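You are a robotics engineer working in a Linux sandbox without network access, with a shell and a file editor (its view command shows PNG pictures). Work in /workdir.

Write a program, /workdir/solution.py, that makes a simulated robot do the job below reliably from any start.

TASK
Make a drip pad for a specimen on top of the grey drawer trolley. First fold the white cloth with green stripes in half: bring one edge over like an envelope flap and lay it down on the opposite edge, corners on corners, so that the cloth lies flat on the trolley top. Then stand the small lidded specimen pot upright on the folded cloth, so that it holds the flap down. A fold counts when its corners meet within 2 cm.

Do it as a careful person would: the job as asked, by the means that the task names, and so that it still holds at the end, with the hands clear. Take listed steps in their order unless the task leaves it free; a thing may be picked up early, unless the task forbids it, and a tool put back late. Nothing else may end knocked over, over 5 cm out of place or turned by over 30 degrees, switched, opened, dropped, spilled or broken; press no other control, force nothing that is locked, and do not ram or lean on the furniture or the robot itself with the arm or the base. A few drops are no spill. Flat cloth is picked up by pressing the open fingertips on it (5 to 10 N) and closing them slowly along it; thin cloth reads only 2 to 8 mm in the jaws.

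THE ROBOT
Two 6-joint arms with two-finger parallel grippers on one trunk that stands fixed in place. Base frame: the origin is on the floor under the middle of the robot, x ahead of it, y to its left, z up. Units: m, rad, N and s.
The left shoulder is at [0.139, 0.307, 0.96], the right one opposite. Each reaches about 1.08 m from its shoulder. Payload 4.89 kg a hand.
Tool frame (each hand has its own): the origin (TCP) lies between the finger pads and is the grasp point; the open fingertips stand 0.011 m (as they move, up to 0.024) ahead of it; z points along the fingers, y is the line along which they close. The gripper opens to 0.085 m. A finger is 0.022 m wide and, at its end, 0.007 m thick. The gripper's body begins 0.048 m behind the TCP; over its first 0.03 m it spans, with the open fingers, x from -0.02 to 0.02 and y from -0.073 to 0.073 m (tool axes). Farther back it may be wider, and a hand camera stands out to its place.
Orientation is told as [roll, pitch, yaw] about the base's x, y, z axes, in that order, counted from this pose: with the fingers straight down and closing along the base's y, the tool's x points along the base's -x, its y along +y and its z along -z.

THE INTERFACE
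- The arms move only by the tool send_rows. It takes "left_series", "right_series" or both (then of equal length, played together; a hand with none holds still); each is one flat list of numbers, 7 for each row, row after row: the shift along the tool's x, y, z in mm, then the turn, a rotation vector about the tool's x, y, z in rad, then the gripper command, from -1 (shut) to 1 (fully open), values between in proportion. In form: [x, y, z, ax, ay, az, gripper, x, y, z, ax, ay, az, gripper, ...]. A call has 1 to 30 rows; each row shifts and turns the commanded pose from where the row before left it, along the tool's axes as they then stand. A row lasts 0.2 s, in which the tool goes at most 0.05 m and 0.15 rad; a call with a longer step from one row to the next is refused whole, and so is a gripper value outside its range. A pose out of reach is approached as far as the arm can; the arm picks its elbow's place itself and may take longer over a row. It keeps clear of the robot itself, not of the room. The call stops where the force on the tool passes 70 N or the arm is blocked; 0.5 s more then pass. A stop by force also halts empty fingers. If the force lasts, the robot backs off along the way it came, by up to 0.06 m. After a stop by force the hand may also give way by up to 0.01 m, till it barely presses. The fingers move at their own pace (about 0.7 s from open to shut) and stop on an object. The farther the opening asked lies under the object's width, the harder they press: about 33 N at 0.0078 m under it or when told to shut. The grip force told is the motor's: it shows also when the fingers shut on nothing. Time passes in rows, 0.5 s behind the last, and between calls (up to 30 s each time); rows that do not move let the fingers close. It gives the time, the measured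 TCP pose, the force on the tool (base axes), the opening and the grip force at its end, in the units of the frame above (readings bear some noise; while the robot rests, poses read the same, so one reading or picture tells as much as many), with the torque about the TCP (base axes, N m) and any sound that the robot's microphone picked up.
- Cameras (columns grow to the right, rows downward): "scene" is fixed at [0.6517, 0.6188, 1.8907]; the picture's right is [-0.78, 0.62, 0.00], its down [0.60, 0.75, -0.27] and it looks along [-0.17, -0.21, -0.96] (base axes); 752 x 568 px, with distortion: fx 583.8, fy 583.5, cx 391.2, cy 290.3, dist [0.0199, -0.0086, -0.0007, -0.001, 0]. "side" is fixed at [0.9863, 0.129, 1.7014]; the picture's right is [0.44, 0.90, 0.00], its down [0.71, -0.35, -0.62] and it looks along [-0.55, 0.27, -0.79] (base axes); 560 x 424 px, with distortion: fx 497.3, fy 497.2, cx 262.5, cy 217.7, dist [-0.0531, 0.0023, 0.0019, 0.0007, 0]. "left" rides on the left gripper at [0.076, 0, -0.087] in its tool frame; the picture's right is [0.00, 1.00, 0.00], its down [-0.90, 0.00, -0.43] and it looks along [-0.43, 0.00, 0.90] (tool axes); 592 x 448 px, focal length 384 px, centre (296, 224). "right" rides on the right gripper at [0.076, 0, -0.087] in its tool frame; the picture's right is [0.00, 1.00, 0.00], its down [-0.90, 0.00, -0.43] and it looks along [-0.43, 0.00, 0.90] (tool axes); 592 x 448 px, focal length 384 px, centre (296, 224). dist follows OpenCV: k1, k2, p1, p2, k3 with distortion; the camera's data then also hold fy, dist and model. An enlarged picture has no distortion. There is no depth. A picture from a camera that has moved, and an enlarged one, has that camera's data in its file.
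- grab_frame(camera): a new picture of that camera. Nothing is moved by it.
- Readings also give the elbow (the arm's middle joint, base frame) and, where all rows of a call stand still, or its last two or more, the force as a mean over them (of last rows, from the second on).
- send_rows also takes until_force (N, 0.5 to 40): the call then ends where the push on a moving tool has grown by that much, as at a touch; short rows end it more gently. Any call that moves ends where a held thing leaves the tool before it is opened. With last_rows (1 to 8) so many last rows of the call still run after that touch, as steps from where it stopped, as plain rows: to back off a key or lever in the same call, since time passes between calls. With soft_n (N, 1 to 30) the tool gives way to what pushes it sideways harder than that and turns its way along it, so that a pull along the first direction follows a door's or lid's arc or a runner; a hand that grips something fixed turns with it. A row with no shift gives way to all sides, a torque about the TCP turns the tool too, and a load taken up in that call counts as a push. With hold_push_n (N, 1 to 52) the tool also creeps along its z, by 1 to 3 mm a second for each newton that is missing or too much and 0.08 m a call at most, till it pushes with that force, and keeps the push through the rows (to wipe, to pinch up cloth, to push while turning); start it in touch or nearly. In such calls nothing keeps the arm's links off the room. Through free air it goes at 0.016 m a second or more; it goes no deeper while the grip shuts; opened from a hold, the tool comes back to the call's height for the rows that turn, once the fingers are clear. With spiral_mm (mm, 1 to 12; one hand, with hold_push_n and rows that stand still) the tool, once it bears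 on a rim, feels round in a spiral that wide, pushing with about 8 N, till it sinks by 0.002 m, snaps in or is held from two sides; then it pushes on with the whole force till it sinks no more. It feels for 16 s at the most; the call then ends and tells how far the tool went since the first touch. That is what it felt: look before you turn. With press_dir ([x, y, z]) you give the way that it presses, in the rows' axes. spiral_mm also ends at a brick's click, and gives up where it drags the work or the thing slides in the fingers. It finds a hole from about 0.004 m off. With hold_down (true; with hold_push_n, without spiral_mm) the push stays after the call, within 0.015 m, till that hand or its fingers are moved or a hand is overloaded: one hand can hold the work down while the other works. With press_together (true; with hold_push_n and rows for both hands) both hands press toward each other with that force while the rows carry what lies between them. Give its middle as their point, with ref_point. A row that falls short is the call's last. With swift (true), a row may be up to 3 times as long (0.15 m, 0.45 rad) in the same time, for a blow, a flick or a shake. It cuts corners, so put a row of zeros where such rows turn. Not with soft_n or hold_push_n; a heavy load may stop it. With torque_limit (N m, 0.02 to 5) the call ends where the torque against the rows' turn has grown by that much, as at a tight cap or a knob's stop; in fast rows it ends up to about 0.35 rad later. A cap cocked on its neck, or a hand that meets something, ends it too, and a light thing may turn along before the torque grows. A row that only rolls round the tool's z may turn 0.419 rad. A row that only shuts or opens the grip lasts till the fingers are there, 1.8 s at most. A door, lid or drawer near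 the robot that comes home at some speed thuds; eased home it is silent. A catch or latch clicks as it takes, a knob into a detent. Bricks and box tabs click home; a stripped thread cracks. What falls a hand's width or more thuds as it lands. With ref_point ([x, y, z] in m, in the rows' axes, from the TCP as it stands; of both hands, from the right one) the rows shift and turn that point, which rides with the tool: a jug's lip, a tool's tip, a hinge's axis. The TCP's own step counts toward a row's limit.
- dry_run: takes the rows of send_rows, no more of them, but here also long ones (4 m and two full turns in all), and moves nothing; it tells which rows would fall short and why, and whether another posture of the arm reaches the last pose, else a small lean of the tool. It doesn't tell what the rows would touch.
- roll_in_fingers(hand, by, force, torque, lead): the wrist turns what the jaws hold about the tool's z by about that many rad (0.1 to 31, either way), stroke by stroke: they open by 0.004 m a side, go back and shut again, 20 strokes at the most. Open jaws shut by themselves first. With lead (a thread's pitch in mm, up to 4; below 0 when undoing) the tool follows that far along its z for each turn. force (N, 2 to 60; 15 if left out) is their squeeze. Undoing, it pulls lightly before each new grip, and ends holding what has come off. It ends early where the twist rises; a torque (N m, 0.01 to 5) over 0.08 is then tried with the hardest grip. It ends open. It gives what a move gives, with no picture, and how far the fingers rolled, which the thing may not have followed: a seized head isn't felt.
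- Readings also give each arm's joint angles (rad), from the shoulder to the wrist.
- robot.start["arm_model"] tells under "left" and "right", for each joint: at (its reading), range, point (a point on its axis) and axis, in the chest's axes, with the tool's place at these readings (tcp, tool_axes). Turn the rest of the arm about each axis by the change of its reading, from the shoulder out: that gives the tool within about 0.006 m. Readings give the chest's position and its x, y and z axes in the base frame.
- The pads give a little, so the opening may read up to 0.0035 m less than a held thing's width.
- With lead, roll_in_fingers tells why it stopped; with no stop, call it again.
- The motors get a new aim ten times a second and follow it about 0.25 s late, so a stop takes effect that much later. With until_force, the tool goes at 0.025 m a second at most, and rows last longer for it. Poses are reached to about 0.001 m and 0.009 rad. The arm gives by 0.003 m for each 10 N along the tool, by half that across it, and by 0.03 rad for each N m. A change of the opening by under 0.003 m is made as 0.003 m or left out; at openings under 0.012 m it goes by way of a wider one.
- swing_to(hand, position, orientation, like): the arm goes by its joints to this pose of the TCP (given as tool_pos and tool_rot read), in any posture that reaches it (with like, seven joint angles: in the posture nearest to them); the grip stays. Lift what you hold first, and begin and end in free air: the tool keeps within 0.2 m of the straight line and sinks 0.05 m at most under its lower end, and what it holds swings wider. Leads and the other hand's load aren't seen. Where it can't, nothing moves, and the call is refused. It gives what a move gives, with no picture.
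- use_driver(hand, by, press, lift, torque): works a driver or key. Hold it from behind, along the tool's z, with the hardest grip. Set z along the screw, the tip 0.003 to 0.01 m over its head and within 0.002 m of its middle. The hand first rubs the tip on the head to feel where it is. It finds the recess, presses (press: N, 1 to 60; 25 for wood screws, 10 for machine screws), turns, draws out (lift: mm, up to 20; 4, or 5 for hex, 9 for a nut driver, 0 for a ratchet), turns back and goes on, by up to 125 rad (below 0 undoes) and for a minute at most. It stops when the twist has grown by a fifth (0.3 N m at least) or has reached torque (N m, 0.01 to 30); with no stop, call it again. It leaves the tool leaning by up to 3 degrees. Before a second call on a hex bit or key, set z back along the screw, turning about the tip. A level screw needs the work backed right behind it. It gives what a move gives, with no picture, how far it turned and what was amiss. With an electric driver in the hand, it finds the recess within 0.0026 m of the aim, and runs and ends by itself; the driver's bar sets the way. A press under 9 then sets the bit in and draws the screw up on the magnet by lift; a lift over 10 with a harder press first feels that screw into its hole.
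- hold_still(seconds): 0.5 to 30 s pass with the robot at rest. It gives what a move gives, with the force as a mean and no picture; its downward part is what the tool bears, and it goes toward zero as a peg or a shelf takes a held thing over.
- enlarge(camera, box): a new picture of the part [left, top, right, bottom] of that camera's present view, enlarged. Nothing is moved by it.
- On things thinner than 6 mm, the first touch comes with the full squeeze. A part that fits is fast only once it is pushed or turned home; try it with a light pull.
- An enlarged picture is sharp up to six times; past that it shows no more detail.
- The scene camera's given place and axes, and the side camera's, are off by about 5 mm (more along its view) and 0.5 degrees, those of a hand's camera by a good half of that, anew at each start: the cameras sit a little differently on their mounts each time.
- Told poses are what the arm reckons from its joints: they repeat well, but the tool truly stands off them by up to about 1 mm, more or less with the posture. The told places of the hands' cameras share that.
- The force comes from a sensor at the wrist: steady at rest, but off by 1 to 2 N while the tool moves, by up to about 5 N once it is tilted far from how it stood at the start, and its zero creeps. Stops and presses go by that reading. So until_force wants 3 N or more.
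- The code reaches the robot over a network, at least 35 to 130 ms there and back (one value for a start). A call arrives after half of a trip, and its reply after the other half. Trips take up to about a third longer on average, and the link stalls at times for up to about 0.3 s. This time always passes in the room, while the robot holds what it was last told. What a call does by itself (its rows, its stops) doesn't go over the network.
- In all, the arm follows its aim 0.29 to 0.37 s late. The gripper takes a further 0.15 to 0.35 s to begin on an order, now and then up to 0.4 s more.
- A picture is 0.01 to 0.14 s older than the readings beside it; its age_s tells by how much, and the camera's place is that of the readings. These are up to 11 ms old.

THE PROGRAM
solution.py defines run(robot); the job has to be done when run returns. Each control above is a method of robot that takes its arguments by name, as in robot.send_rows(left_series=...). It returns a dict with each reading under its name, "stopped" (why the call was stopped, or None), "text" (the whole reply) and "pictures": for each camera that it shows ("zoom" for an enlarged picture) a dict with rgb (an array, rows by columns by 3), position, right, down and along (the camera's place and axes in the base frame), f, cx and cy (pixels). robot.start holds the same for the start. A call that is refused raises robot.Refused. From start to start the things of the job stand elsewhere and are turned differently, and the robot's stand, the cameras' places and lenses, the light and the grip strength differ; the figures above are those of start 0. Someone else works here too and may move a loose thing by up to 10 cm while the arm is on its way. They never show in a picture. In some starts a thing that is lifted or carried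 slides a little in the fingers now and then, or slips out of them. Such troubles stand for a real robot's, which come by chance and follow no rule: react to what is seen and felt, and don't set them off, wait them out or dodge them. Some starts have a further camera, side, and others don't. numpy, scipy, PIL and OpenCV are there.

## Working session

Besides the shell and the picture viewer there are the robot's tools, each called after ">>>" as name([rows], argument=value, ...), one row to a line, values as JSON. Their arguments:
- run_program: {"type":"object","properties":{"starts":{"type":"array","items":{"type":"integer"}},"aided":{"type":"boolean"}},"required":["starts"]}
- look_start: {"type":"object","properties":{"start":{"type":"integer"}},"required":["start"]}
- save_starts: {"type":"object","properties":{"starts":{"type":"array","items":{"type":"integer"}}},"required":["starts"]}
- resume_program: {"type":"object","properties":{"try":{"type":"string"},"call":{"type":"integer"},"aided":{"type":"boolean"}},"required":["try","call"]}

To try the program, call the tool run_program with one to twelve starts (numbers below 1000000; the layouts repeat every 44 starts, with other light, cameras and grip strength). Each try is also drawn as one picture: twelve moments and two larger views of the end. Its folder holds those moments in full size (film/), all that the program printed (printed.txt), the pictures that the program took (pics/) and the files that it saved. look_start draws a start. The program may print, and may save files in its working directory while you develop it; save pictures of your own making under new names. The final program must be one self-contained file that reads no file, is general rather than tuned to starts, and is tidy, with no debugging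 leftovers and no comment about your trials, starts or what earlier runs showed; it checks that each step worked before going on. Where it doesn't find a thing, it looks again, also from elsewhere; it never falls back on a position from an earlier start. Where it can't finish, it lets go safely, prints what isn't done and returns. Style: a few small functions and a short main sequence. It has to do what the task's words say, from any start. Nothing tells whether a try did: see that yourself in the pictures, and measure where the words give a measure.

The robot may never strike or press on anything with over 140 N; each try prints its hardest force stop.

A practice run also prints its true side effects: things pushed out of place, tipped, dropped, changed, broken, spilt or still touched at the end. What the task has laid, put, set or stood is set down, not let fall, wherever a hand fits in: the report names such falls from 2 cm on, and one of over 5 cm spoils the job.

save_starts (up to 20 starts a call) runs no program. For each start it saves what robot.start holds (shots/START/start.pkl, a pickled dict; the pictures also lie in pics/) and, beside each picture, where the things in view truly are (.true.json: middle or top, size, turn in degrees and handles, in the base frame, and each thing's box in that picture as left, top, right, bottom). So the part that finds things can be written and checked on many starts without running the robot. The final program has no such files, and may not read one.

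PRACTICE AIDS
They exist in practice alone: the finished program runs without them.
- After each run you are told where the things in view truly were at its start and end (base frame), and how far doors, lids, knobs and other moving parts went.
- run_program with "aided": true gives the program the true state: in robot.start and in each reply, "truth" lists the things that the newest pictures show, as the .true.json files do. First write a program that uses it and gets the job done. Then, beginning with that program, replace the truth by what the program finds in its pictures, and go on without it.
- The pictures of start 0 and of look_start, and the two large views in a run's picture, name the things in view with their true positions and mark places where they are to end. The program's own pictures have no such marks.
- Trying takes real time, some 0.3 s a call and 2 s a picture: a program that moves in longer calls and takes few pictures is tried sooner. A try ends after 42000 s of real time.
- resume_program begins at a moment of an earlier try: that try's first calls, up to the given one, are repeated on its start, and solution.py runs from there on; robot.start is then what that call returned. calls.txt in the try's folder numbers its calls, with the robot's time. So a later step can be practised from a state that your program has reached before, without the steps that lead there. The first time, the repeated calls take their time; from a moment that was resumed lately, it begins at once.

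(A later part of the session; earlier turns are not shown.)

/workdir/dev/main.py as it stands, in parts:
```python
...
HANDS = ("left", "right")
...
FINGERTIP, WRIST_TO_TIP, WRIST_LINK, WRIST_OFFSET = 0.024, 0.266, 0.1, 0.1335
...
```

```bash
cd /workdir && wc dev/main.py && cat dev/main.py
```

```text
  513  3048 24464 dev/main.py
"""Fold the striped cloth in half with both hands, then stand the specimen pot on it.

Lengths are in metres, in the base frame. A pose is (fingertip position, tool axes as columns).
"""
from collections import namedtuple

import cv2
import numpy as np
from scipy.spatial import cKDTree
from scipy.spatial.transform import Rotation

HANDS = ("left", "right")
UP = np.array([0.0, 0.0, 1.0])
SIDE = {"left": 1, "right": -1}
BASE = {hand: np.array([0.06, 0.42 * SIDE[hand], 0.96]) for hand in HANDS}
FINGERTIP, WRIST_TO_TIP, WRIST_LINK, WRIST_OFFSET = 0.024, 0.266, 0.1, 0.1335
EASY_STRETCH, FULL_STRETCH = 0.73, 0.805  # shoulder to wrist; an easy stretch keeps the elbow high
OPEN = 0.085

WORK_HEIGHT = 0.9  # only aims the first look; the top's height is then measured
POT_HEIGHT, LID_WIDTH, LID_GRIP = 0.069, 0.058, 0.017
PINCH_OPENING, PINCH_BITE, PINCH_INSET = 0.03, 0.023, 0.02
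HEM = 0.013  # the pinched hem unrolls by this much when it is let go
BEND = 0.008  # length of cloth that the fold's bend takes up
CORNER_GAP = 0.02

Fold = namedtuple("Fold", "corner outward camera across length draw")


class Unfinished(Exception):
    """A step could not be done."""


def unit(v):
    return v / np.linalg.norm(v)


def level(v):
    return v * [1, 1, 0]


def apart(a, b):
    return np.linalg.norm(level(a - b))


# ---------------------------------------------------------------- moving

def tool_axes(camera_side, lean=np.zeros(3)):
    """Fingers down with the camera on that side, then leaning by |lean| rad toward lean."""
    x = unit(level(camera_side))
    return Rotation.from_rotvec(np.cross(lean, UP)).as_matrix() @ np.column_stack([x, np.cross(-UP, x), -UP])


def posture(hand, tip, fingers=-UP):
    """The arm's heading and its stretch, with the fingertips at tip and pointing that way."""
    wrist = tip - WRIST_TO_TIP * fingers - BASE[hand]
    bearing = np.arctan2(wrist[1], wrist[0]) + SIDE[hand] * np.arcsin(min(1, WRIST_OFFSET / np.hypot(*wrist[:2])))
    heading = np.array([np.cos(bearing), np.sin(bearing), 0])
    wrist -= WRIST_LINK * unit(np.cross(fingers, np.cross(UP, heading)))
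    return heading, np.hypot(wrist @ heading, wrist[2])


def lean_for(hand, tip, along=None, stretch=EASY_STRETCH):
    """The least lean that reaches tip: away from the shoulder, or along a given line."""
    away = unit(level(tip - BASE[hand]))
    if along is not None:
        away = along * np.copysign(1, along @ away)
    for angle in np.arange(0, 0.9, 0.01):
        allowed = np.interp(angle, [0, 0.5], [stretch, FULL_STRETCH])
        if posture(hand, tip, np.sin(angle) * away - np.cos(angle) * UP)[1] < allowed:
            break
    return angle * away


def pose_at(hand, tip, camera_side):
    return tip, tool_axes(camera_side, lean_for(hand, tip))


class Arms:
    """Both arms, moved to absolute poses."""

    def __init__(self, robot):
        self.robot, self.now = robot, robot.start
        self.opening = dict.fromkeys(HANDS, OPEN)

    def pose(self, hand):
        axes = Rotation.from_euler("xyz", self.now[hand + "_tool_rot"]).as_matrix() @ np.diag([-1, 1, -1])
        return self.now[hand + "_tool_pos"] + FINGERTIP * axes[:, 2], axes

    def tip(self, hand):
        return self.pose(hand)[0]

    def width(self, hand):
        return self.now[hand + "_gripper_width"]

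    def look(self, camera):
        return self.robot.grab_frame(camera=camera)["pictures"][camera]

    def series(self, paths):
        """The rows that lead each hand from where it is through its list of poses."""
        series = {}
        for hand, path in paths.items():
            rows = []
            for (tip, axes), (new_tip, new_axes) in zip([self.pose(hand)] + path, path):
                shift = new_tip - tip - FINGERTIP * (new_axes - axes)[:, 2]
                turn = Rotation.from_matrix(axes.T @ new_axes).as_rotvec()
                rows += [*(1000 * shift @ axes), *turn, 2 * self.opening[hand] / OPEN - 1]
            series[hand + "_series"] = [float(value) for value in rows]
        return series

    def can_follow(self, paths):
        return "every row is in reach" in self.robot.dry_run(**self.series(paths))["text"]

    def move(self, goals, step=0.04, **how):
        """Go straight to the goals. False if a touch asked for, or a lost grip, ended the move."""
        ways = {}
        for hand, (goal, goal_axes) in goals.items():
            tip, axes = self.pose(hand)
            ways[hand] = tip, axes, goal - tip, Rotation.from_matrix(axes.T @ goal_axes).as_rotvec()
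        rows = max(max(np.linalg.norm(shift) / step, np.linalg.norm(turn) / 0.13) for _, _, shift, turn in ways.values())
        shares = np.linspace(0, 1, min(int(rows) + 1, 30) + 1)[1:]
        paths = {hand: [(tip + s * shift, axes @ Rotation.from_rotvec(s * turn).as_matrix()) for s in shares]
                 for hand, (tip, axes, shift, turn) in ways.items()}
        self.now = self.robot.send_rows(**self.series(paths), **how)
        stopped = self.now["stopped"] or ""
        if "as much as was asked" in stopped or "left the tool" in stopped:
            return False
        if stopped or any(np.linalg.norm(self.tip(hand) - goals[hand][0]) > 0.015 for hand in goals):
            raise Unfinished("an arm did not get where it had to go. " + stopped)
        return True

    def shift(self, hands, by, **how):
        return self.move({hand: (self.tip(hand) + by, self.pose(hand)[1]) for hand in hands}, **how)

    def jaws(self, hands, opening, rows=1, **how):
        """Open or close on the spot, in so many even steps."""
        series = {}
        for hand in hands:
            steps = np.linspace(self.opening[hand], opening, rows + 1)[1:]
            series[hand + "_series"] = [value for step in steps for value in [0.0] * 6 + [float(2 * step / OPEN - 1)]]
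            self.opening[hand] = opening
        self.now = self.robot.send_rows(**series, **how)

    def park(self, hands, top):
        """Up and back in front of the own shoulder, with open jaws."""
        self.opening.update(dict.fromkeys(hands, OPEN))
        self.move({hand: (np.array([0.42, 0.33 * SIDE[hand], top + 0.3]), tool_axes(np.array([-1, 0, 0]))) for hand in hands})

    def view(self, hand, spot, height=0.34, back=0.25):
        """A picture of spot from above and before it, in which it lies clear of the fingers."""
        away = unit(level(spot - BASE[hand]))
        distance = np.clip(apart(spot, BASE[hand]) - back, 0.35, 0.7)
        tip = level(BASE[hand]) + distance * away + (spot[2] + height) * UP
        lean = np.arctan2((spot - tip) @ away + 0.1, height + 0.09) - 0.3
        self.move({hand: (tip, tool_axes(-away, lean * away))})
        return self.look(hand)


# ---------------------------------------------------------------- seeing

def on_plane(pic, pixels, z):
    """Where the rays through these pixels (column, row) meet the level plane at height z."""
    lens = np.array([[pic["f"], 0, pic["cx"]], [0, pic.get("fy", pic["f"]), pic["cy"]], [0, 0, 1]])
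    xy = cv2.undistortPoints(np.float64(pixels).reshape(-1, 1, 2), lens, np.float64(pic.get("dist", [0] * 5)))[:, 0]
    rays = xy[:, :1] * pic["right"] + xy[:, 1:] * pic["down"] + pic["along"]
    return pic["position"] + rays * (z - pic["position"][2]) / np.minimum(rays[:, 2:], -0.05)


def pixels_of(mask):
    return np.argwhere(mask)[:, ::-1]


def colours(pic, blur):
    """Log ratios red/green and green/blue, less the colour cast, and brightness as a share of white."""
    rgb = cv2.GaussianBlur(np.float32(pic["rgb"]), (0, 0), blur) + 4
    light = rgb.mean(axis=2) / np.percentile(rgb.mean(axis=2), 95)
    ratios = -np.diff(np.log(rgb), axis=2)
    ratios -= np.median(ratios[light > 0.6], axis=0)
    return ratios[..., 0], ratios[..., 1], light


def stripe_mask(pic, z):
    """The largest group of green stripes on white; None if there is none."""
    redness, yellowness, light = colours(pic, 0.8)
    green = np.minimum(-redness, yellowness)
    on_white = cv2.morphologyEx(light, cv2.MORPH_CLOSE, np.ones((61, 61))) > 0.55
    mask = (green > 0.04 / np.clip(light, 0.1, 0.7)) & (green > 0.4 * cv2.dilate(green, np.ones((7, 7)))) & on_white
    _, labels, stats, _ = cv2.connectedComponentsWithStats(np.uint8(mask))
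    mask &= stats[labels, cv2.CC_STAT_AREA] >= 25
    if mask.sum() < 200:
        return None
    points = on_plane(pic, pixels_of(mask), z)[:, :2]
    cells = tuple(np.clip(np.int32((points - np.median(points, axis=0)) / 0.005) + 100, 0, 199).T)
    grid = np.zeros((200, 200), np.uint8)
    grid[cells] = 1
    group = cv2.connectedComponents(cv2.dilate(grid, cv2.getStructuringElement(cv2.MORPH_ELLIPSE, (13, 13))))[1][cells]
    mask[mask] = group == np.bincount(group).argmax()
    return mask


def cloth_points(pic, z):
    """The cloth as points on the plane at z: its stripes and their white, which is warmer than the top."""
    stripes = stripe_mask(pic, z)
    if stripes is None:
        return None
    redness, yellowness, light = colours(pic, 1.3)
    plane = on_plane(pic, pixels_of(np.ones_like(stripes)), z).reshape(*stripes.shape, 3)
    off_stripe = cKDTree(plane[stripes][::5]).query(plane, distance_upper_bound=0.08)[0]
    bright = light > 0.6
    between = cv2.fillConvexPoly(np.zeros(stripes.shape, np.uint8), cv2.convexHull(np.int32(pixels_of(stripes))), 1) > 0
    white, around = between & bright & (off_stripe > 0.006), ~between & bright & (off_stripe < 0.08)
    if white.any() and around.any():
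        limit = (np.median(yellowness[white]) + np.percentile(yellowness[around], 25)) / 2
        warm = bright & (yellowness > limit) & (redness < np.median(redness[white]) + 0.012) & (off_stripe < 0.055)
        warm = cv2.morphologyEx(np.uint8(warm | stripes), cv2.MORPH_OPEN, np.ones((5, 5)))
        labels = cv2.connectedComponents(cv2.erode(warm, np.ones((3, 3))) | stripes)[1]
        stripes = np.isin(labels, labels[stripes])
    return plane[stripes]


def plane_height(pic, other):
    """The height at which the stripes of two pictures coincide; None if one shows none."""
    masks = [stripe_mask(p, WORK_HEIGHT) for p in (pic, other)]
    if any(mask is None for mask in masks):
        return None
    pixels = [pixels_of(mask)[::max(1, mask.sum() // 1500)] for mask in masks]

    def misfit(z):
        a, b = on_plane(pic, pixels[0], z), on_plane(other, pixels[1], z)
        return sum(np.minimum(cKDTree(p).query(q)[0], 0.04).mean() for p, q in ((a, b), (b, a)))
    return min(WORK_HEIGHT + np.arange(-0.25, 0.15, 0.004), key=misfit)


def outline(points):
    """The cloth's four corners, in order round it."""
    box = np.column_stack([cv2.boxPoints(cv2.minAreaRect(np.float32(points[:, :2]))), np.zeros(4)])
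    return np.array([points[np.argmax(points @ (unit(box[i] - box[i - 1]) + unit(box[i] - box[i - 3])))] for i in range(4)])


def corner_near(points, expected, toward, within):
    """The cloth's corner that points toward there; None unless it lies that near the expected place."""
    if points is None:
        return None
    near = points[np.linalg.norm(points - expected, axis=1) < within + 0.03]
    corner = near[np.argmax(near @ toward)] if len(near) else None
    return corner if corner is not None and apart(corner, expected) < within else None


def pot_in(pic, top):
    """The middle of the upright pot's foot, found from the far half of its orange lid; None if not seen."""
    redness, yellowness, light = colours(pic, 0.8)
    orange = (redness > 0.3) & (redness < 0.9) & (yellowness > 0.1) & (yellowness < 0.65) & (light > 0.25)
    orange = cv2.morphologyEx(np.uint8(orange), cv2.MORPH_OPEN, np.ones((5, 5)))
    for rim in sorted(cv2.findContours(orange, cv2.RETR_EXTERNAL, cv2.CHAIN_APPROX_NONE)[0], key=len, reverse=True):
        points = on_plane(pic, rim, top + POT_HEIGHT)
        depth = points @ unit(level(points.mean(axis=0) - pic["position"]))
        far = points[depth > depth.max() - 0.55 * LID_WIDTH, :2]
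        middle = np.linalg.lstsq(np.column_stack([2 * far, np.ones(len(far))]), (far ** 2).sum(axis=1), rcond=None)[0][:2]
        radii = np.linalg.norm(far - middle, axis=1)
        if abs(2 * radii.mean() / LID_WIDTH - 1) < 0.12 and radii.std() < 0.0015:
            return np.array([*middle, top])
    return None


# ---------------------------------------------------------------- the cloth

def nearest_hand(*spots):
    return min(HANDS, key=lambda hand: max(apart(spot, BASE[hand]) for spot in spots))


def glimpses(arms, top):
    """Pictures to search: from every camera as it stands, then from the hands looking round."""
    for camera in sorted(arms.robot.start["pictures"], key=HANDS.count):
        yield arms.look(camera)
    for hand in HANDS:
        arms.park(HANDS, top)
        yield arms.look("scene")
        for bearing in SIDE[hand] * np.array([-0.5, 0.1]):
            yield arms.view(hand, level(BASE[hand]) + [0.8 * np.cos(bearing), 0.8 * np.sin(bearing), top])


def find_cloth(arms):
    """The four corners of the cloth lying open."""
    for glimpse in glimpses(arms, WORK_HEIGHT):
        points = cloth_points(glimpse, WORK_HEIGHT)
        if points is None:
            continue
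        middle = outline(points).mean(axis=0)
        hand = nearest_hand(middle)
        arms.park([other for other in HANDS if other != hand], middle[2])
        pic = arms.view(hand, middle)
        top = plane_height(pic, glimpse)
        if top is None:
            continue
        corners = outline(cloth_points(pic, top))
        sides = np.linalg.norm(corners - np.roll(corners, 1, axis=0), axis=1)
        if sides.min() > 0.15 and np.abs(sides[:2] - sides[2:]).max() < 0.03:
            return corners
    raise Unfinished("the cloth was not found lying open.")


def pinch_pose(hand, fold, spot):
    """The jaws close across the edge, so they may only lean along it."""
    return spot, tool_axes(fold.camera[hand], lean_for(hand, spot, fold.outward[hand], FULL_STRETCH))


def crest(fold):
    """The held edge's shift at its highest, which draws the far edge nearer by fold.draw."""
    return (0.42 * fold.length - fold.draw) * fold.across + 0.57 * fold.length * UP


def fold_between(left, right, corners):
    """The fold that takes these corners to the opposite ones, with its cost and its key poses."""
    edge = unit(left - right)
    across = np.cross(UP, edge)
    length = 2 * (corners.mean(axis=0) - (left + right) / 2) @ across
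    across, length = across * np.sign(length), abs(length)
    corner, outward = dict(zip(HANDS, (left, right))), {hand: SIDE[hand] * edge for hand in HANDS}
    spot = {hand: corner[hand] - PINCH_INSET * outward[hand] for hand in HANDS}
    for draw in np.linspace(0, length / 2, 7):
        end = {hand: spot[hand] + (length - draw) * across + 0.02 * UP for hand in HANDS}
        end_lean = max(np.linalg.norm(lean_for(hand, end[hand])) for hand in HANDS)
        if end_lean == 0:
            break
    # The wrist cannot roll so far that its camera faces straight away from the shoulder.
    camera = {hand: outward[hand] * (1 if max(posture(hand, p[hand])[0] @ outward[hand] for p in (spot, end)) < 0.9 else -1)
              for hand in HANDS}
    fold = Fold(corner, outward, camera, across, length, draw)
    paths = {hand: [pose_at(hand, spot[hand] + 0.1 * UP, camera[hand]), pinch_pose(hand, fold, spot[hand]),
                    pose_at(hand, spot[hand] + crest(fold), camera[hand]), pose_at(hand, end[hand], camera[hand])]
             for hand in HANDS}
    pinch_lean = max(np.arccos(min(1, -path[1][1][2, 2])) for path in paths.values())
    return 3 * pinch_lean + end_lean + 0.5 * (1 - edge[1]) - 0.1 * across[0], fold, paths


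def plan_fold(arms, corners):
    """The easiest fold that both arms can carry out."""
    options = [fold_between(corners[i], corners[(i + way) % 4], corners) for i in range(4) for way in (1, -1)]
    for _, fold, paths in sorted(options, key=lambda option: option[0]):
        if fold.outward["left"][1] > -0.2 and arms.can_follow(paths):
            return fold
    raise Unfinished("the two hands cannot reach any edge of the cloth.")


def pinch_spot(arms, hand, fold, top, within):
    """Where this hand's fingertips must stand to straddle the edge beside its corner; None if not seen."""
    outward, points = fold.outward[hand], cloth_points(arms.look(hand), top)
    corner = corner_near(points, level(fold.corner[hand]) + top * UP, outward - fold.across, within)
    if corner is None:
        return None
    fold.corner[hand] = corner
    inside, depth = (corner - points) @ outward, (points - corner) @ fold.across
    farther_in = depth[(inside > 2 * PINCH_INSET) & (inside < 3 * PINCH_INSET)]
    edge = np.clip(farther_in.min() * 0.4, -0.005, 0.005) if len(farther_in) else 0
    return corner - PINCH_INSET * outward + (edge + PINCH_BITE - PINCH_OPENING / 2) * fold.across


def touch_corners(arms, fold):
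    """Set the fingertips down across the edge at both corners. Returns the top's height, or None."""
    top = fold.corner["left"][2]
    arms.opening.update(dict.fromkeys(HANDS, PINCH_OPENING))
    arms.move({hand: pose_at(hand, fold.corner[hand] - PINCH_INSET * fold.outward[hand] + 0.1 * UP, fold.camera[hand])
               for hand in HANDS})
    spots = {hand: pinch_spot(arms, hand, fold, top, 0.04) for hand in HANDS}
    for height in (0.045, 0.012, 0.012):
        if any(spot is None for spot in spots.values()):
            return None
        arms.move({hand: (spots[hand] + height * UP, pinch_pose(hand, fold, spots[hand] + 0.02 * UP)[1]) for hand in HANDS}, step=0.02)
        if arms.shift(HANDS, -(height + 0.04) * UP, step=0.005, until_force=3):
            return None
        top = min(arms.tip(hand)[2] for hand in HANDS) + 0.001
        spots = {hand: pinch_spot(arms, hand, fold, top, 0.03) for hand in HANDS}
        if all(spots[hand] is not None and abs((spots[hand] - arms.tip(hand)) @ fold.across) < 0.004
               and apart(spots[hand], arms.tip(hand)) < 0.008 for hand in HANDS):
            return top
        arms.shift(HANDS, 0.012 * UP)
    return None


def carry(arms, fold, tips, step=0.015):
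    """Move both hands' fingertips. True if both still hold cloth."""
    arms.move({hand: pose_at(hand, tips[hand], fold.camera[hand]) for hand in HANDS}, step=step)
    return min(arms.width(hand) for hand in HANDS) > 0.0006


def pick_up_edge(arms, fold):
    """Pinch both corners and lift them a little. Returns where they were taken, or None with empty hands."""
    if touch_corners(arms, fold) is not None:
        arms.jaws(HANDS, PINCH_OPENING, rows=3, hold_push_n=7)
        arms.jaws(HANDS, 0, rows=3, hold_push_n=7)
        taken = {hand: arms.tip(hand) for hand in HANDS}
        if carry(arms, fold, {hand: taken[hand] + 0.04 * UP + 0.01 * fold.across for hand in HANDS}, step=0.01):
            return taken
        carry(arms, fold, {hand: taken[hand] + 0.006 * UP for hand in HANDS})
        arms.jaws(HANDS, PINCH_OPENING)
    carry(arms, fold, {hand: arms.tip(hand) + 0.1 * UP for hand in HANDS}, step=0.03)
    return None


def lay_flap(arms, fold, taken):
    """Bring the held edge over, steering by the far corners, and let go. Returns those corners."""
    top, half_span = fold.corner["left"][2], apart(taken["left"], taken["right"]) / 2
    far = {hand: fold.corner[hand] + (fold.length - fold.draw) * fold.across for hand in HANDS}
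    held = carry(arms, fold, {hand: taken[hand] + crest(fold) for hand in HANDS}, step=0.02)
    for short, height, within in ((0.085, 0.085, 0.06), (0.045, 0.04, 0.03), (HEM, 0.013, 0.015)):
        if not held:
            raise Unfinished("a corner slipped out of the fingers.")
        for hand in HANDS:
            seen = corner_near(cloth_points(arms.look(hand), top), far[hand], fold.outward[hand] + fold.across, within)
            far[hand] = far[hand] if seen is None else seen
        edge = unit(far["left"] - far["right"])
        across = unit(fold.across - (fold.across @ edge) * edge)
        middle = (far["left"] + far["right"]) / 2 - short * across + height * UP
        held = carry(arms, fold, {hand: middle + SIDE[hand] * half_span * edge for hand in HANDS}, step=0.012)
    arms.jaws(HANDS, 0.016)
    carry(arms, fold, {hand: arms.tip(hand) + 0.02 * across + 0.008 * UP for hand in HANDS}, step=0.008)
    carry(arms, fold, {hand: arms.tip(hand) + 0.03 * UP for hand in HANDS})
    return far


def fold_gaps(arms, fold, far):
    """How far the corners miss each other at each end of the fold, and the pad's middle."""
    arms.opening.update(dict.fromkeys(HANDS, OPEN))
    carry(arms, fold, {hand: far[hand] - fold.length / 4 * fold.across - PINCH_INSET * fold.outward[hand] + 0.12 * UP
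                       for hand in HANDS}, step=0.03)
    gaps, ends = {}, []
    for hand in HANDS:
        points = cloth_points(arms.look(hand), far[hand][2] + 0.003)
        tip = corner_near(points, far[hand], fold.outward[hand] + fold.across, 0.08)
        bend = corner_near(points, far[hand] - fold.length / 2 * fold.across, fold.outward[hand] - fold.across, 0.08)
        if tip is None or bend is None:
            raise Unfinished("the folded cloth's ends were not found.")
        gaps[hand] = max(apart(tip, far[hand]), abs(2 * apart(tip, bend) + BEND - fold.length))
        ends += [tip, bend]
    return gaps, np.mean(ends, axis=0) - 0.003 * UP


def fold_cloth(arms):
    """Fold the cloth in half and return the middle of the pad."""
    for _ in range(5):
        fold = plan_fold(arms, find_cloth(arms))
        taken = pick_up_edge(arms, fold)
        if taken:
            gaps, middle = fold_gaps(arms, fold, lay_flap(arms, fold, taken))
            if max(gaps.values()) > CORNER_GAP:
                print(f"Not done: the corners miss each other by about {max(gaps.values()):.3f} m.")
            return middle
    raise Unfinished("the cloth's corners could not be picked up.")


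# ---------------------------------------------------------------- the pot

def find_pot(arms, pad):
    for glimpse in glimpses(arms, pad[2]):
        pot = pot_in(glimpse, pad[2])
        if pot is not None and apart(pot, pad) < 0.5:
            return pot
    raise Unfinished("the pot was not found standing upright.")


def grip_pot(arms, hand, pot, axes):
    """Take the pot by its lid, so that the fingertips stay above the trolley's rail. True if it is held."""
    for _ in range(3):
        grip = pot + (POT_HEIGHT - LID_GRIP) * UP
        arms.move({hand: (grip - 0.07 * axes[:, 2], axes)})
        seen = pot_in(arms.look(hand), pot[2])
        if seen is None:
            return False
        pot, moved = seen, apart(seen, pot)
        if moved < 0.004:
            break
    if not arms.move({hand: (pot + (POT_HEIGHT - LID_GRIP - 0.004) * UP, axes)}, step=0.005, until_force=5):
        return False
    arms.jaws([hand], LID_WIDTH - 0.008, rows=2)
    return abs(arms.width(hand) - LID_WIDTH) < 0.005


def move_pot(arms, pot, pad):
    """Carry the pot low over to the pad, set it down by touch and draw the hand back."""
    hand = nearest_hand(pot, pad)
    farther = max((pot, pad), key=lambda spot: apart(spot, BASE[hand])) + 0.08 * UP
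    axes = tool_axes(BASE[hand] - farther, lean_for(hand, farther, stretch=0.79))
    arms.park([other for other in HANDS if other != hand], pad[2])
    arms.move({hand: (arms.tip(hand) + max(0, pad[2] + 0.13 - arms.tip(hand)[2]) * UP, arms.pose(hand)[1])})
    if grip_pot(arms, hand, pot, axes) and arms.shift([hand], 0.025 * UP, step=0.008) \
            and arms.shift([hand], level(pad - arms.tip(hand)), step=0.012):
        arms.shift([hand], -0.035 * UP, step=0.003, until_force=3)
    arms.jaws([hand], OPEN)
    arms.shift([hand], -0.08 * axes[:, 2], step=0.015)
    return hand


def stand_pot(arms, pad):
    """Stand the pot in the middle of the pad, and see that it stands there."""
    pot = find_pot(arms, pad)
    for _ in range(5):
        pot = pot_in(arms.look(move_pot(arms, pot, pad)), pad[2])
        if pot is None:
            pot = find_pot(arms, pad)
        if apart(pot, pad) < 0.025:
            return
    raise Unfinished("the pot is not standing on the folded cloth.")


def run(robot):
    arms = Arms(robot)
    try:
        pad = fold_cloth(arms)
        stand_pot(arms, pad)
        arms.park(HANDS, pad[2])
        print("The pot stands on the folded cloth.")
    except (Unfinished, robot.Refused) as trouble:
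        print("Not done:", trouble)
```

```bash
cd /workdir && cat dev/lib0.py dev/reach.py dev/mont.py dev/t6.py; ls runs
```

```text
import numpy as np, cv2, time
from scipy.spatial.transform import Rotation as Rot
np.set_printoptions(precision=4, suppress=True, linewidth=200)
DOWN = np.diag([-1.0, 1.0, -1.0])
UP = np.array([0, 0, 1.0])
def unit(v): return np.asarray(v, float) / np.linalg.norm(v)
def rot(axis, a): return Rot.from_rotvec(unit(axis) * a).as_matrix()
class Bot:
    def __init__(s, robot):
        s.r = robot; s.last = robot.start
        s.grip = {h: float(np.clip(robot.start[h + '_gripper_width'] / 0.085 * 2 - 1, -1, 1)) for h in ('left', 'right')}
    def pose(s, h):
        return np.array(s.last[h + '_tool_pos']), Rot.from_euler('xyz', s.last[h + '_tool_rot']).as_matrix() @ DOWN
    def show(s, tag=''):
        r = s.last
        print(f"[{tag}] t={r['clock']:.1f} stop={r['stopped']}")
        for h in ('left', 'right'):
            print('   ', h, r[h + '_tool_pos'], r[h + '_tool_rot'], 'F', r[h + '_ft_force'], 'w', r[h + '_gripper_width'], r[h + '_grasp_force'])
        s.truth()
    def truth(s):
        for t in s.last.get('truth', []) or []:
            if 'cloth' in t['name']: print('    cloth', {k: v for k, v in t.items() if k not in ('name', 'box', 'corners')})
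    def send(s, rows, **kw):
        s.last = s.r.send_rows(**{h + '_series': [float(x) for x in np.ravel(v)] for h, v in rows.items()}, **kw)
        return s.last
    def path(s, paths, grips=None, **kw):
        """paths: hand -> list of (p,R)"""
        n = len(next(iter(paths.values())))
        rows = {}
        for h, pts in paths.items():
            p, R = s.pose(h); out = []
            for i, (q, Q) in enumerate(pts):
                g = s.grip[h] if not grips or h not in grips else grips[h][i]
                out.append([*(R.T @ (q - p) * 1000), *Rot.from_matrix(R.T @ Q).as_rotvec(), g]); p, R = q, Q
            rows[h] = out; s.grip[h] = out[-1][-1]
        for i in range(0, n, 30):
            s.send({h: v[i:i + 30] for h, v in rows.items()}, **kw)
            if s.last['stopped']: break
        return s.last
    def move(s, goals, step=0.04, turn=0.13, width=None, **kw):
        n = 1
        for h, (q, Q) in goals.items():
            p, R = s.pose(h)
            n = max(n, int(np.ceil(np.linalg.norm(q - p) / step)), int(np.ceil(Rot.from_matrix(R.T @ Q).magnitude() / turn)))
        paths = {}
        for h, (q, Q) in goals.items():
            p, R = s.pose(h); w = Rot.from_matrix(R.T @ Q).as_rotvec()
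            paths[h] = [(p + (q - p) * k / n, R @ Rot.from_rotvec(w * k / n).as_matrix()) for k in range(1, n + 1)]
            if width is not None: s.grip[h] = width / 0.085 * 2 - 1
        return s.path(paths, **kw)
    def jaws(s, hands, width, n=1, **kw):
        g = width / 0.085 * 2 - 1
        rows = {h: [[0] * 6 + [x] for x in np.linspace(s.grip[h], g, n + 1)[1:]] for h in hands}
        for h in hands: s.grip[h] = g
        return s.send(rows, **kw)
def things(r):
    T = {}
    for t in r['truth']:
        T[t['name']] = t
    return T
def project(pic, P):
    P = np.atleast_2d(P) - pic['position']
    c = np.stack([P @ pic['right'], P @ pic['down'], P @ pic['along']], 1)
    K = np.array([[pic['f'], 0, pic['cx']], [0, pic.get('fy', pic['f']), pic['cy']], [0, 0, 1.0]])
    return cv2.projectPoints(c, np.zeros(3), np.zeros(3), K, np.array(pic.get('dist', np.zeros(5)), float))[0][:, 0]
def zoom(b, cam, P, rad, name):
    pic = b.r.start['pictures'][cam] if cam in b.r.start['pictures'] else b.r.grab_frame(camera=cam)['pictures'][cam]
    u = project(pic, P)[0]; r = rad * pic['f'] / np.linalg.norm(P - pic['position'])
    H, W = pic['rgb'].shape[:2]
    box = [int(max(0, u[0] - r * 1.3)), int(max(0, u[1] - r)), int(min(W, u[0] + r * 1.3)), int(min(H, u[1] + r))]
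    try:
        z = b.r.enlarge(camera=cam, box=box)
    except Exception as e:
        print('zoom failed', e); return
    cv2.imwrite(name + '.png', z['pictures']['zoom']['rgb'][..., ::-1])
    if 'truth' in z: b.last = dict(b.last, truth=z['truth'])
    return z
def snap(b, cam, name):
    z = b.r.grab_frame(camera=cam)
    cv2.imwrite(name + '.png', z['pictures'][cam]['rgb'][..., ::-1])
    if 'truth' in z: b.last = dict(b.last, truth=z['truth'])
    return z
def frame(x, z):
    z = unit(z); x = unit(x - z * (x @ z)); return np.column_stack([x, np.cross(z, x), z])
def brief(b, tag):
    r = b.last
    s = f"[{tag}] t={r['clock']:.1f} " + ('STOP ' if r['stopped'] else '')
    for h in ('left', 'right'): s += f" {h[0]} {r[h + '_tool_pos']} F{r[h + '_ft_force']} w{r[h + '_gripper_width']}"
    print(s)
def tr(b):
    for t in b.last.get('truth', []) or []:
        if 'cloth' in t['name']:
            C = np.array(t['own_corners'])
            print('     ', t['own_corners'], 'top', t['top_z'], 'open', t['lies_open'], 'gaps', np.round([np.linalg.norm(C[0] - C[3]), np.linalg.norm(C[1] - C[2])], 3))
def base(h): return np.array([0.06, 0.42 if h == 'left' else -0.42, 0.96])
def stretch(h, p, z):
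    sg = 1 if h == 'left' else -1
    w = p - 0.242 * z - base(h)
    r = np.hypot(w[0], w[1]); a = np.arctan2(w[1], w[0]) + sg * np.arcsin(0.1335 / r)
    f = np.array([np.cos(a), np.sin(a), 0]); n = np.cross(UP, f)
    z4 = unit(np.cross(z, n)); z4 *= np.sign(z4 @ f + z4[2] * 0.5)
    v = w - 0.0997 * z4
    return np.hypot(v @ f, v[2])
def posed(h, tip, x, axis=None, lim=0.805):
    rad = unit((tip - base(h)) * [1, 1, 0])
    if axis is not None: rad = axis * np.sign(axis @ rad)
    for a in np.radians(np.arange(0, 60, 0.5)):
        R = rot(np.cross(rad, UP), a) @ frame(x, -UP)
        if stretch(h, tip - 0.024 * R[:, 2], R[:, 2]) < lim: break
    return tip - 0.024 * R[:, 2], R
def tipof(b, h):
    p, R = b.pose(h); return p + 0.024 * R[:, 2]
def go(b, goals, tag, **kw):
    b.move(goals, **kw); brief(b, tag)
    err = max(np.linalg.norm(b.pose(h)[0] - g[0]) for h, g in goals.items())
    print('      lean', [round(float(np.degrees(np.arccos(-g[1][2, 2])))) for g in goals.values()], 'err %.3f' % err)
    if err > 0.006 and 'until_force' not in kw: print(b.last['text'])
import sys; sys.path.insert(0,'dev')
from lib0 import *
import pickle, json, glob
def truth(s):
    T={}
    for f in glob.glob(f'shots/{s}/pics/*.true.json'):
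        for t in json.load(open(f))['things']: T.setdefault(t['name'],t)
    return T
def stretch(h,p,z):
    sg=1 if h=='left' else -1
    base=np.array([0.06,0.42*sg,0.96]); w=p-0.242*z-base
    r=np.hypot(w[0],w[1]); a=np.arctan2(w[1],w[0])+sg*np.arcsin(0.1335/r)
    f=np.array([np.cos(a),np.sin(a),0]); n=np.cross(UP,f)
    z4=unit(np.cross(z,n)); z4*=np.sign(z4@f+z4[2]*0.5)
    v=w-0.0997*z4
    return np.hypot(v@f,v[2])
def lean(h,tip,axis=None,lim=0.80):
    sg=1 if h=='left' else -1
    rad=unit((tip-np.array([0.06,0.42*sg,0]))*[1,1,0])
    if axis is not None: rad=axis*np.sign(axis@rad)
    for a in range(0,80,1):
        z=-UP*np.cos(np.radians(a))+rad*np.sin(np.radians(a))
        if stretch(h,tip-0.024*z,z)<lim: return a
    return 99
if __name__=='__main__':
  for s in [0,2,10,15,16,18,23,24,25,26,29,30,37,42]:
    T=truth(s); C=np.array(T['cleaning cloth']['own_corners']); print(s,T['cleaning cloth']['centre'])
    for k in range(4):
        a,b,c,d_=[C[(k+i)%4] for i in range(4)]
        for hs in (('left','right'),('right','left')):
            e=unit(a-b); d=unit(c+d_-a-b)
            if (e[1]>0)!=(hs[0]=='left') and abs(e[1])>0.3: continue
            P=[a-0.02*e,b+0.02*e]
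            pin=[lean(h,p,e) for h,p in zip(hs,P)]
            if max(pin)>45: continue
            print('   edge',k,hs[0],'d',d[:2].round(1),'pinch',pin,'release full/half/-0.03',[[lean(h,p+d*x+UP*0.012) for h,p in zip(hs,P)] for x in (0.3,0.15,0.12)],'top',[lean(h,p+UP*0.15) for h,p in zip(hs,P)])
import sys
from PIL import Image, ImageDraw
import os
def mont(files,out,cols=3,w=600):
    ims=[Image.open(f).convert('RGB') for f in files]
    h=int(w*0.76); rows=(len(ims)+cols-1)//cols
    W=Image.new('RGB',(cols*w,rows*h))
    for i,(im,f) in enumerate(zip(ims,files)):
        s=min(w/im.width,h/im.height); im=im.resize((int(im.width*s),int(im.height*s)),Image.LANCZOS)
        ImageDraw.Draw(im).text((4,4),'/'.join(f.split('/')[-3:]).replace('runs/',''),fill=(255,255,0))
        W.paste(im,((i%cols)*w,(i//cols)*h))
    W.save(out)
if __name__=='__main__':
    mont(sys.argv[3:],'/workdir/dev/m.png',int(sys.argv[1]),int(sys.argv[2]))
import sys; sys.path.insert(0,'dev')
from main import *
from reach import truth
import pickle,time
np.set_printoptions(precision=3,suppress=True,linewidth=200)
for s in range(44):
    P=pickle.load(open(f'shots/{s}/start.pkl','rb'))['pictures']; T=truth(s); C=np.array(T['cleaning cloth']['own_corners'])
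    line=f'{s}'; t=time.time()
    for cam in ('scene','side'):
        pts=cloth_points(P[cam],0.917); K=outline(pts)
        e=np.linalg.norm(C[:,None]-K[None],axis=2).min(1); p=pot_in(P[cam],0.915)
        line+=f' | {np.int32(e*1000)} pot '+('-' if p is None else f"{1000*apart(p,np.array(T['urine pot']['centre'])):.0f}")
    line+=f" z {plane_height(P['scene'],P['side']):.3f}"
    C[:,2]=0.917
    o=sorted([fold_between(C[i],C[(i+w)%4],C)+((i,(i+w)%4),) for i in range(4) for w in (1,-1)],key=lambda o:o[0])
    for c,f,paths,ij in o[:2]:
        if c<o[0][0]+0.4: line+=f" || {ij} c{c:.2f} draw {f.draw:.2f} lean "+'/'.join(','.join(f'{np.degrees(np.arccos(min(1,-p[1][2,2]))):.0f}' for p in paths[h]) for h in HANDS)+(' in' if any(f.camera[h]@f.outward[h]<0 for h in HANDS) else '')
    print(line)
print(time.time()-t)
004_start40
005_start13
005_start22
005_start40
006_start0
006_start10
006_start18
006_start23
007_start27
007_start30
007_start32
007_start36
007_start38
007_start84
```

```bash
cd /workdir && cat > dev/dbg.py <<'EOF'


# ================================================================ dev wrapper
import functools as _ft, traceback as _tb
np.set_printoptions(precision=3, suppress=True, linewidth=220)
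_log = open("log.txt", "w")
_state = {"arms": None, "depth": 0}
def _w(*a):
    print("  " * _state["depth"] + " ".join(str(x) for x in a), file=_log, flush=True)
def _short(v):
    if isinstance(v, Arms): return ""
    if isinstance(v, dict) and "rgb" in v: return "<pic>"
    if isinstance(v, dict): return "{" + ", ".join(f"{k[0]}:{_short(x)}" for k, x in v.items()) + "}"
    if isinstance(v, np.ndarray): return f"<{v.shape}>" if v.size > 12 or v.shape == (3, 3) else str(v).replace("\n", "")
    if isinstance(v, (tuple, list)): return "(" + ", ".join(_short(x) for x in v) + ")"
    if isinstance(v, (float, np.floating)): return f"{v:.4f}"
    return str(v)
def _trace(name, args=False):
    f = globals().get(name)
    if f is None: return
    @_ft.wraps(f)
    def g(*a, **k):
        if not args: _w(">", name)
        _state["depth"] += 1
        try: r = f(*a, **k)
        finally: _state["depth"] -= 1
        _w("<", name, _short(a[1:]) if args else "", "=", _short(r))
        return r
    globals()[name] = g
for _n in ("find_cloth plan_fold touch_corners pick_up_edge lay_flap fold_gaps find_pot grip_pot move_pot stand_pot "
           "unfold let_go fold_cloth clear_cloth check_pad smooth_flap pad_shape slide_corner").split(): _trace(_n)
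for _n in "plane_height outline corner_near pot_in".split(): _trace(_n, True)
_trace("pinch_spot")
class _Spy:
    def __init__(s, r): s.r, s.start, s.Refused, s.n, s.k, s.last = r, r.start, r.Refused, 0, 0, {}
    def truth(s, z):
        for t in z.get("truth") or []:
            if t["name"] == "cleaning cloth": txt = f"cloth {np.array(t['own_corners']).round(3).tolist()} top {t['top_z']} open {t['lies_open']}"
            elif t["name"] == "urine pot": txt = f"pot {t['centre']} tilt {t.get('tilt')} {t.get('tilt_deg', '')}"
            else: continue
            if s.last.get(t["name"]) != txt: _w("      TRUE", txt)
            s.last[t["name"]] = txt
    def __getattr__(s, name):
        f = getattr(s.r, name)
        def g(**k):
            s.n += 1
            try: z = f(**k)
            except Exception as e:
                _w(f"#{s.n}", name, "REFUSED", e); raise
            if name in ("send_rows", "hold_still", "swing_to"):
                t = f"#{s.n} t={z['clock']:.1f} " + " ".join(f"{a}={b}" for a, b in k.items() if "series" not in a)
                for h in HANDS:
                    if h + "_series" in k or name != "send_rows":
                        ax = Rotation.from_euler("xyz", z[h + "_tool_rot"]).as_matrix() @ np.diag([-1, 1, -1])
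                        t += f" {h[0].upper()} {np.array(z[h + '_tool_pos']) + FINGERTIP * ax[:, 2]} ln{np.degrees(np.arccos(min(1, -ax[2, 2]))):.0f} F{np.array(z[h + '_ft_force']).round(0)} w{1000 * z[h + '_gripper_width']:.1f} el{z[h + '_elbow'][2]:.2f}"
                if z["stopped"]: t += " STOP " + z["stopped"][:70]
                for key in ("leant", "would meet", "fell short", "thud", "sound", "heard"):
                    if key in z["text"]: i = z["text"].index(key); t += " TEXT[" + z["text"][max(0, i - 40):i + 80].replace("\n", " ") + "]"
                _w(t)
            elif name == "dry_run": _w(f"#{s.n} dry", z["text"][:200].replace("\n", " "))
            else:
                _w(f"#{s.n}", name, k); s.truth(z)
            return z
        return g
_run = run
def run(robot):
    spy = _Spy(robot); spy.truth(robot.start)
    try: _run(spy)
    except Exception:
        _w(_tb.format_exc()); raise
    if "truth" in robot.start: spy.grab_frame(camera="scene")
EOF
cat dev/main.py dev/dbg.py > solution.py; python3 -c "import ast;ast.parse(open('solution.py').read())"
```

```text
(no output)
```

>>> run_program(starts=[40,10], aided=true)

```text
start 40: the program ran to its end; ended at 76 s after 49 calls; force stops 0; side effects: none; picture: runs/008_start40/film.png
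truly, at the start (base frame, m): cleaning cloth middle [0.677, 0.024, 0.916], its own corners [[0.516, 0.177, 0.917], [0.525, -0.125, 0.918], [0.828, -0.123, 0.917], [0.82, 0.179, 0.917]], 100% lying open; sample trolley top top [0.676, 0.025, 0.915], turned -90.0 degrees; urine pot middle [0.674, -0.2, 0.949], turned 0.0 degrees; top sample trolley drawer middle [0.57, 0.025, 0.783], slid to 0.0 (shut 0.0, open 0.355)
truly, at the end (base frame, m): cleaning cloth middle [0.717, 0.011, 0.917], its own corners [[0.777, 0.17, 0.924], [0.793, -0.128, 0.929], [0.803, -0.127, 0.917], [0.762, 0.173, 0.916]], 51% lying open; sample trolley top top [0.676, 0.025, 0.915], turned -90.0 degrees; urine pot middle [0.717, 0.011, 0.951], turned 5.0 degrees; cool box lid middle [0.699, 0.67, 1.175], turned to -0.0 degrees (shut 0.0, open 105.0)
truly, parts that move: top sample trolley drawer slides from 0 (shut) to 355 (open) mm: 0 at the start, 0 to 0 on the way, 0 at the end; second sample trolley drawer slides from 0 (shut) to 355 (open) mm: 0 at the start, 0 to 0 on the way, 0 at the end; cool box lid turns from 0 (shut) to 105 (open) degrees: -0 at the start, -0 to -0 on the way, -0 at the end
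The pot stands on the folded cloth.

start 10: the program ran to its end; ended at 76 s after 48 calls; force stops 0; side effects: none; picture: runs/008_start10/film.png
truly, at the start (base frame, m): cleaning cloth middle [0.951, 0.074, 0.916], its own corners [[0.79, 0.227, 0.917], [0.799, -0.075, 0.918], [1.102, -0.073, 0.917], [1.094, 0.229, 0.917]], 100% lying open; sample trolley top top [0.95, 0.075, 0.915], turned -90.0 degrees; urine pot middle [0.948, -0.15, 0.949], turned 0.0 degrees
truly, at the end (base frame, m): cleaning cloth middle [0.877, 0.065, 0.917], its own corners [[0.937, 0.223, 0.925], [0.941, -0.071, 0.933], [0.959, -0.077, 0.917], [0.931, 0.224, 0.916]], 51% lying open; sample trolley top top [0.95, 0.075, 0.915], turned -90.0 degrees; urine pot middle [0.879, 0.067, 0.951], turned 1.0 degrees
truly, parts that move: top sample trolley drawer slides from 0 (shut) to 355 (open) mm: 0 at the start, 0 to 0 on the way, 0 at the end; second sample trolley drawer slides from 0 (shut) to 355 (open) mm: 0 at the start, 0 to 0 on the way, 0 at the end
The pot stands on the folded cloth.
```

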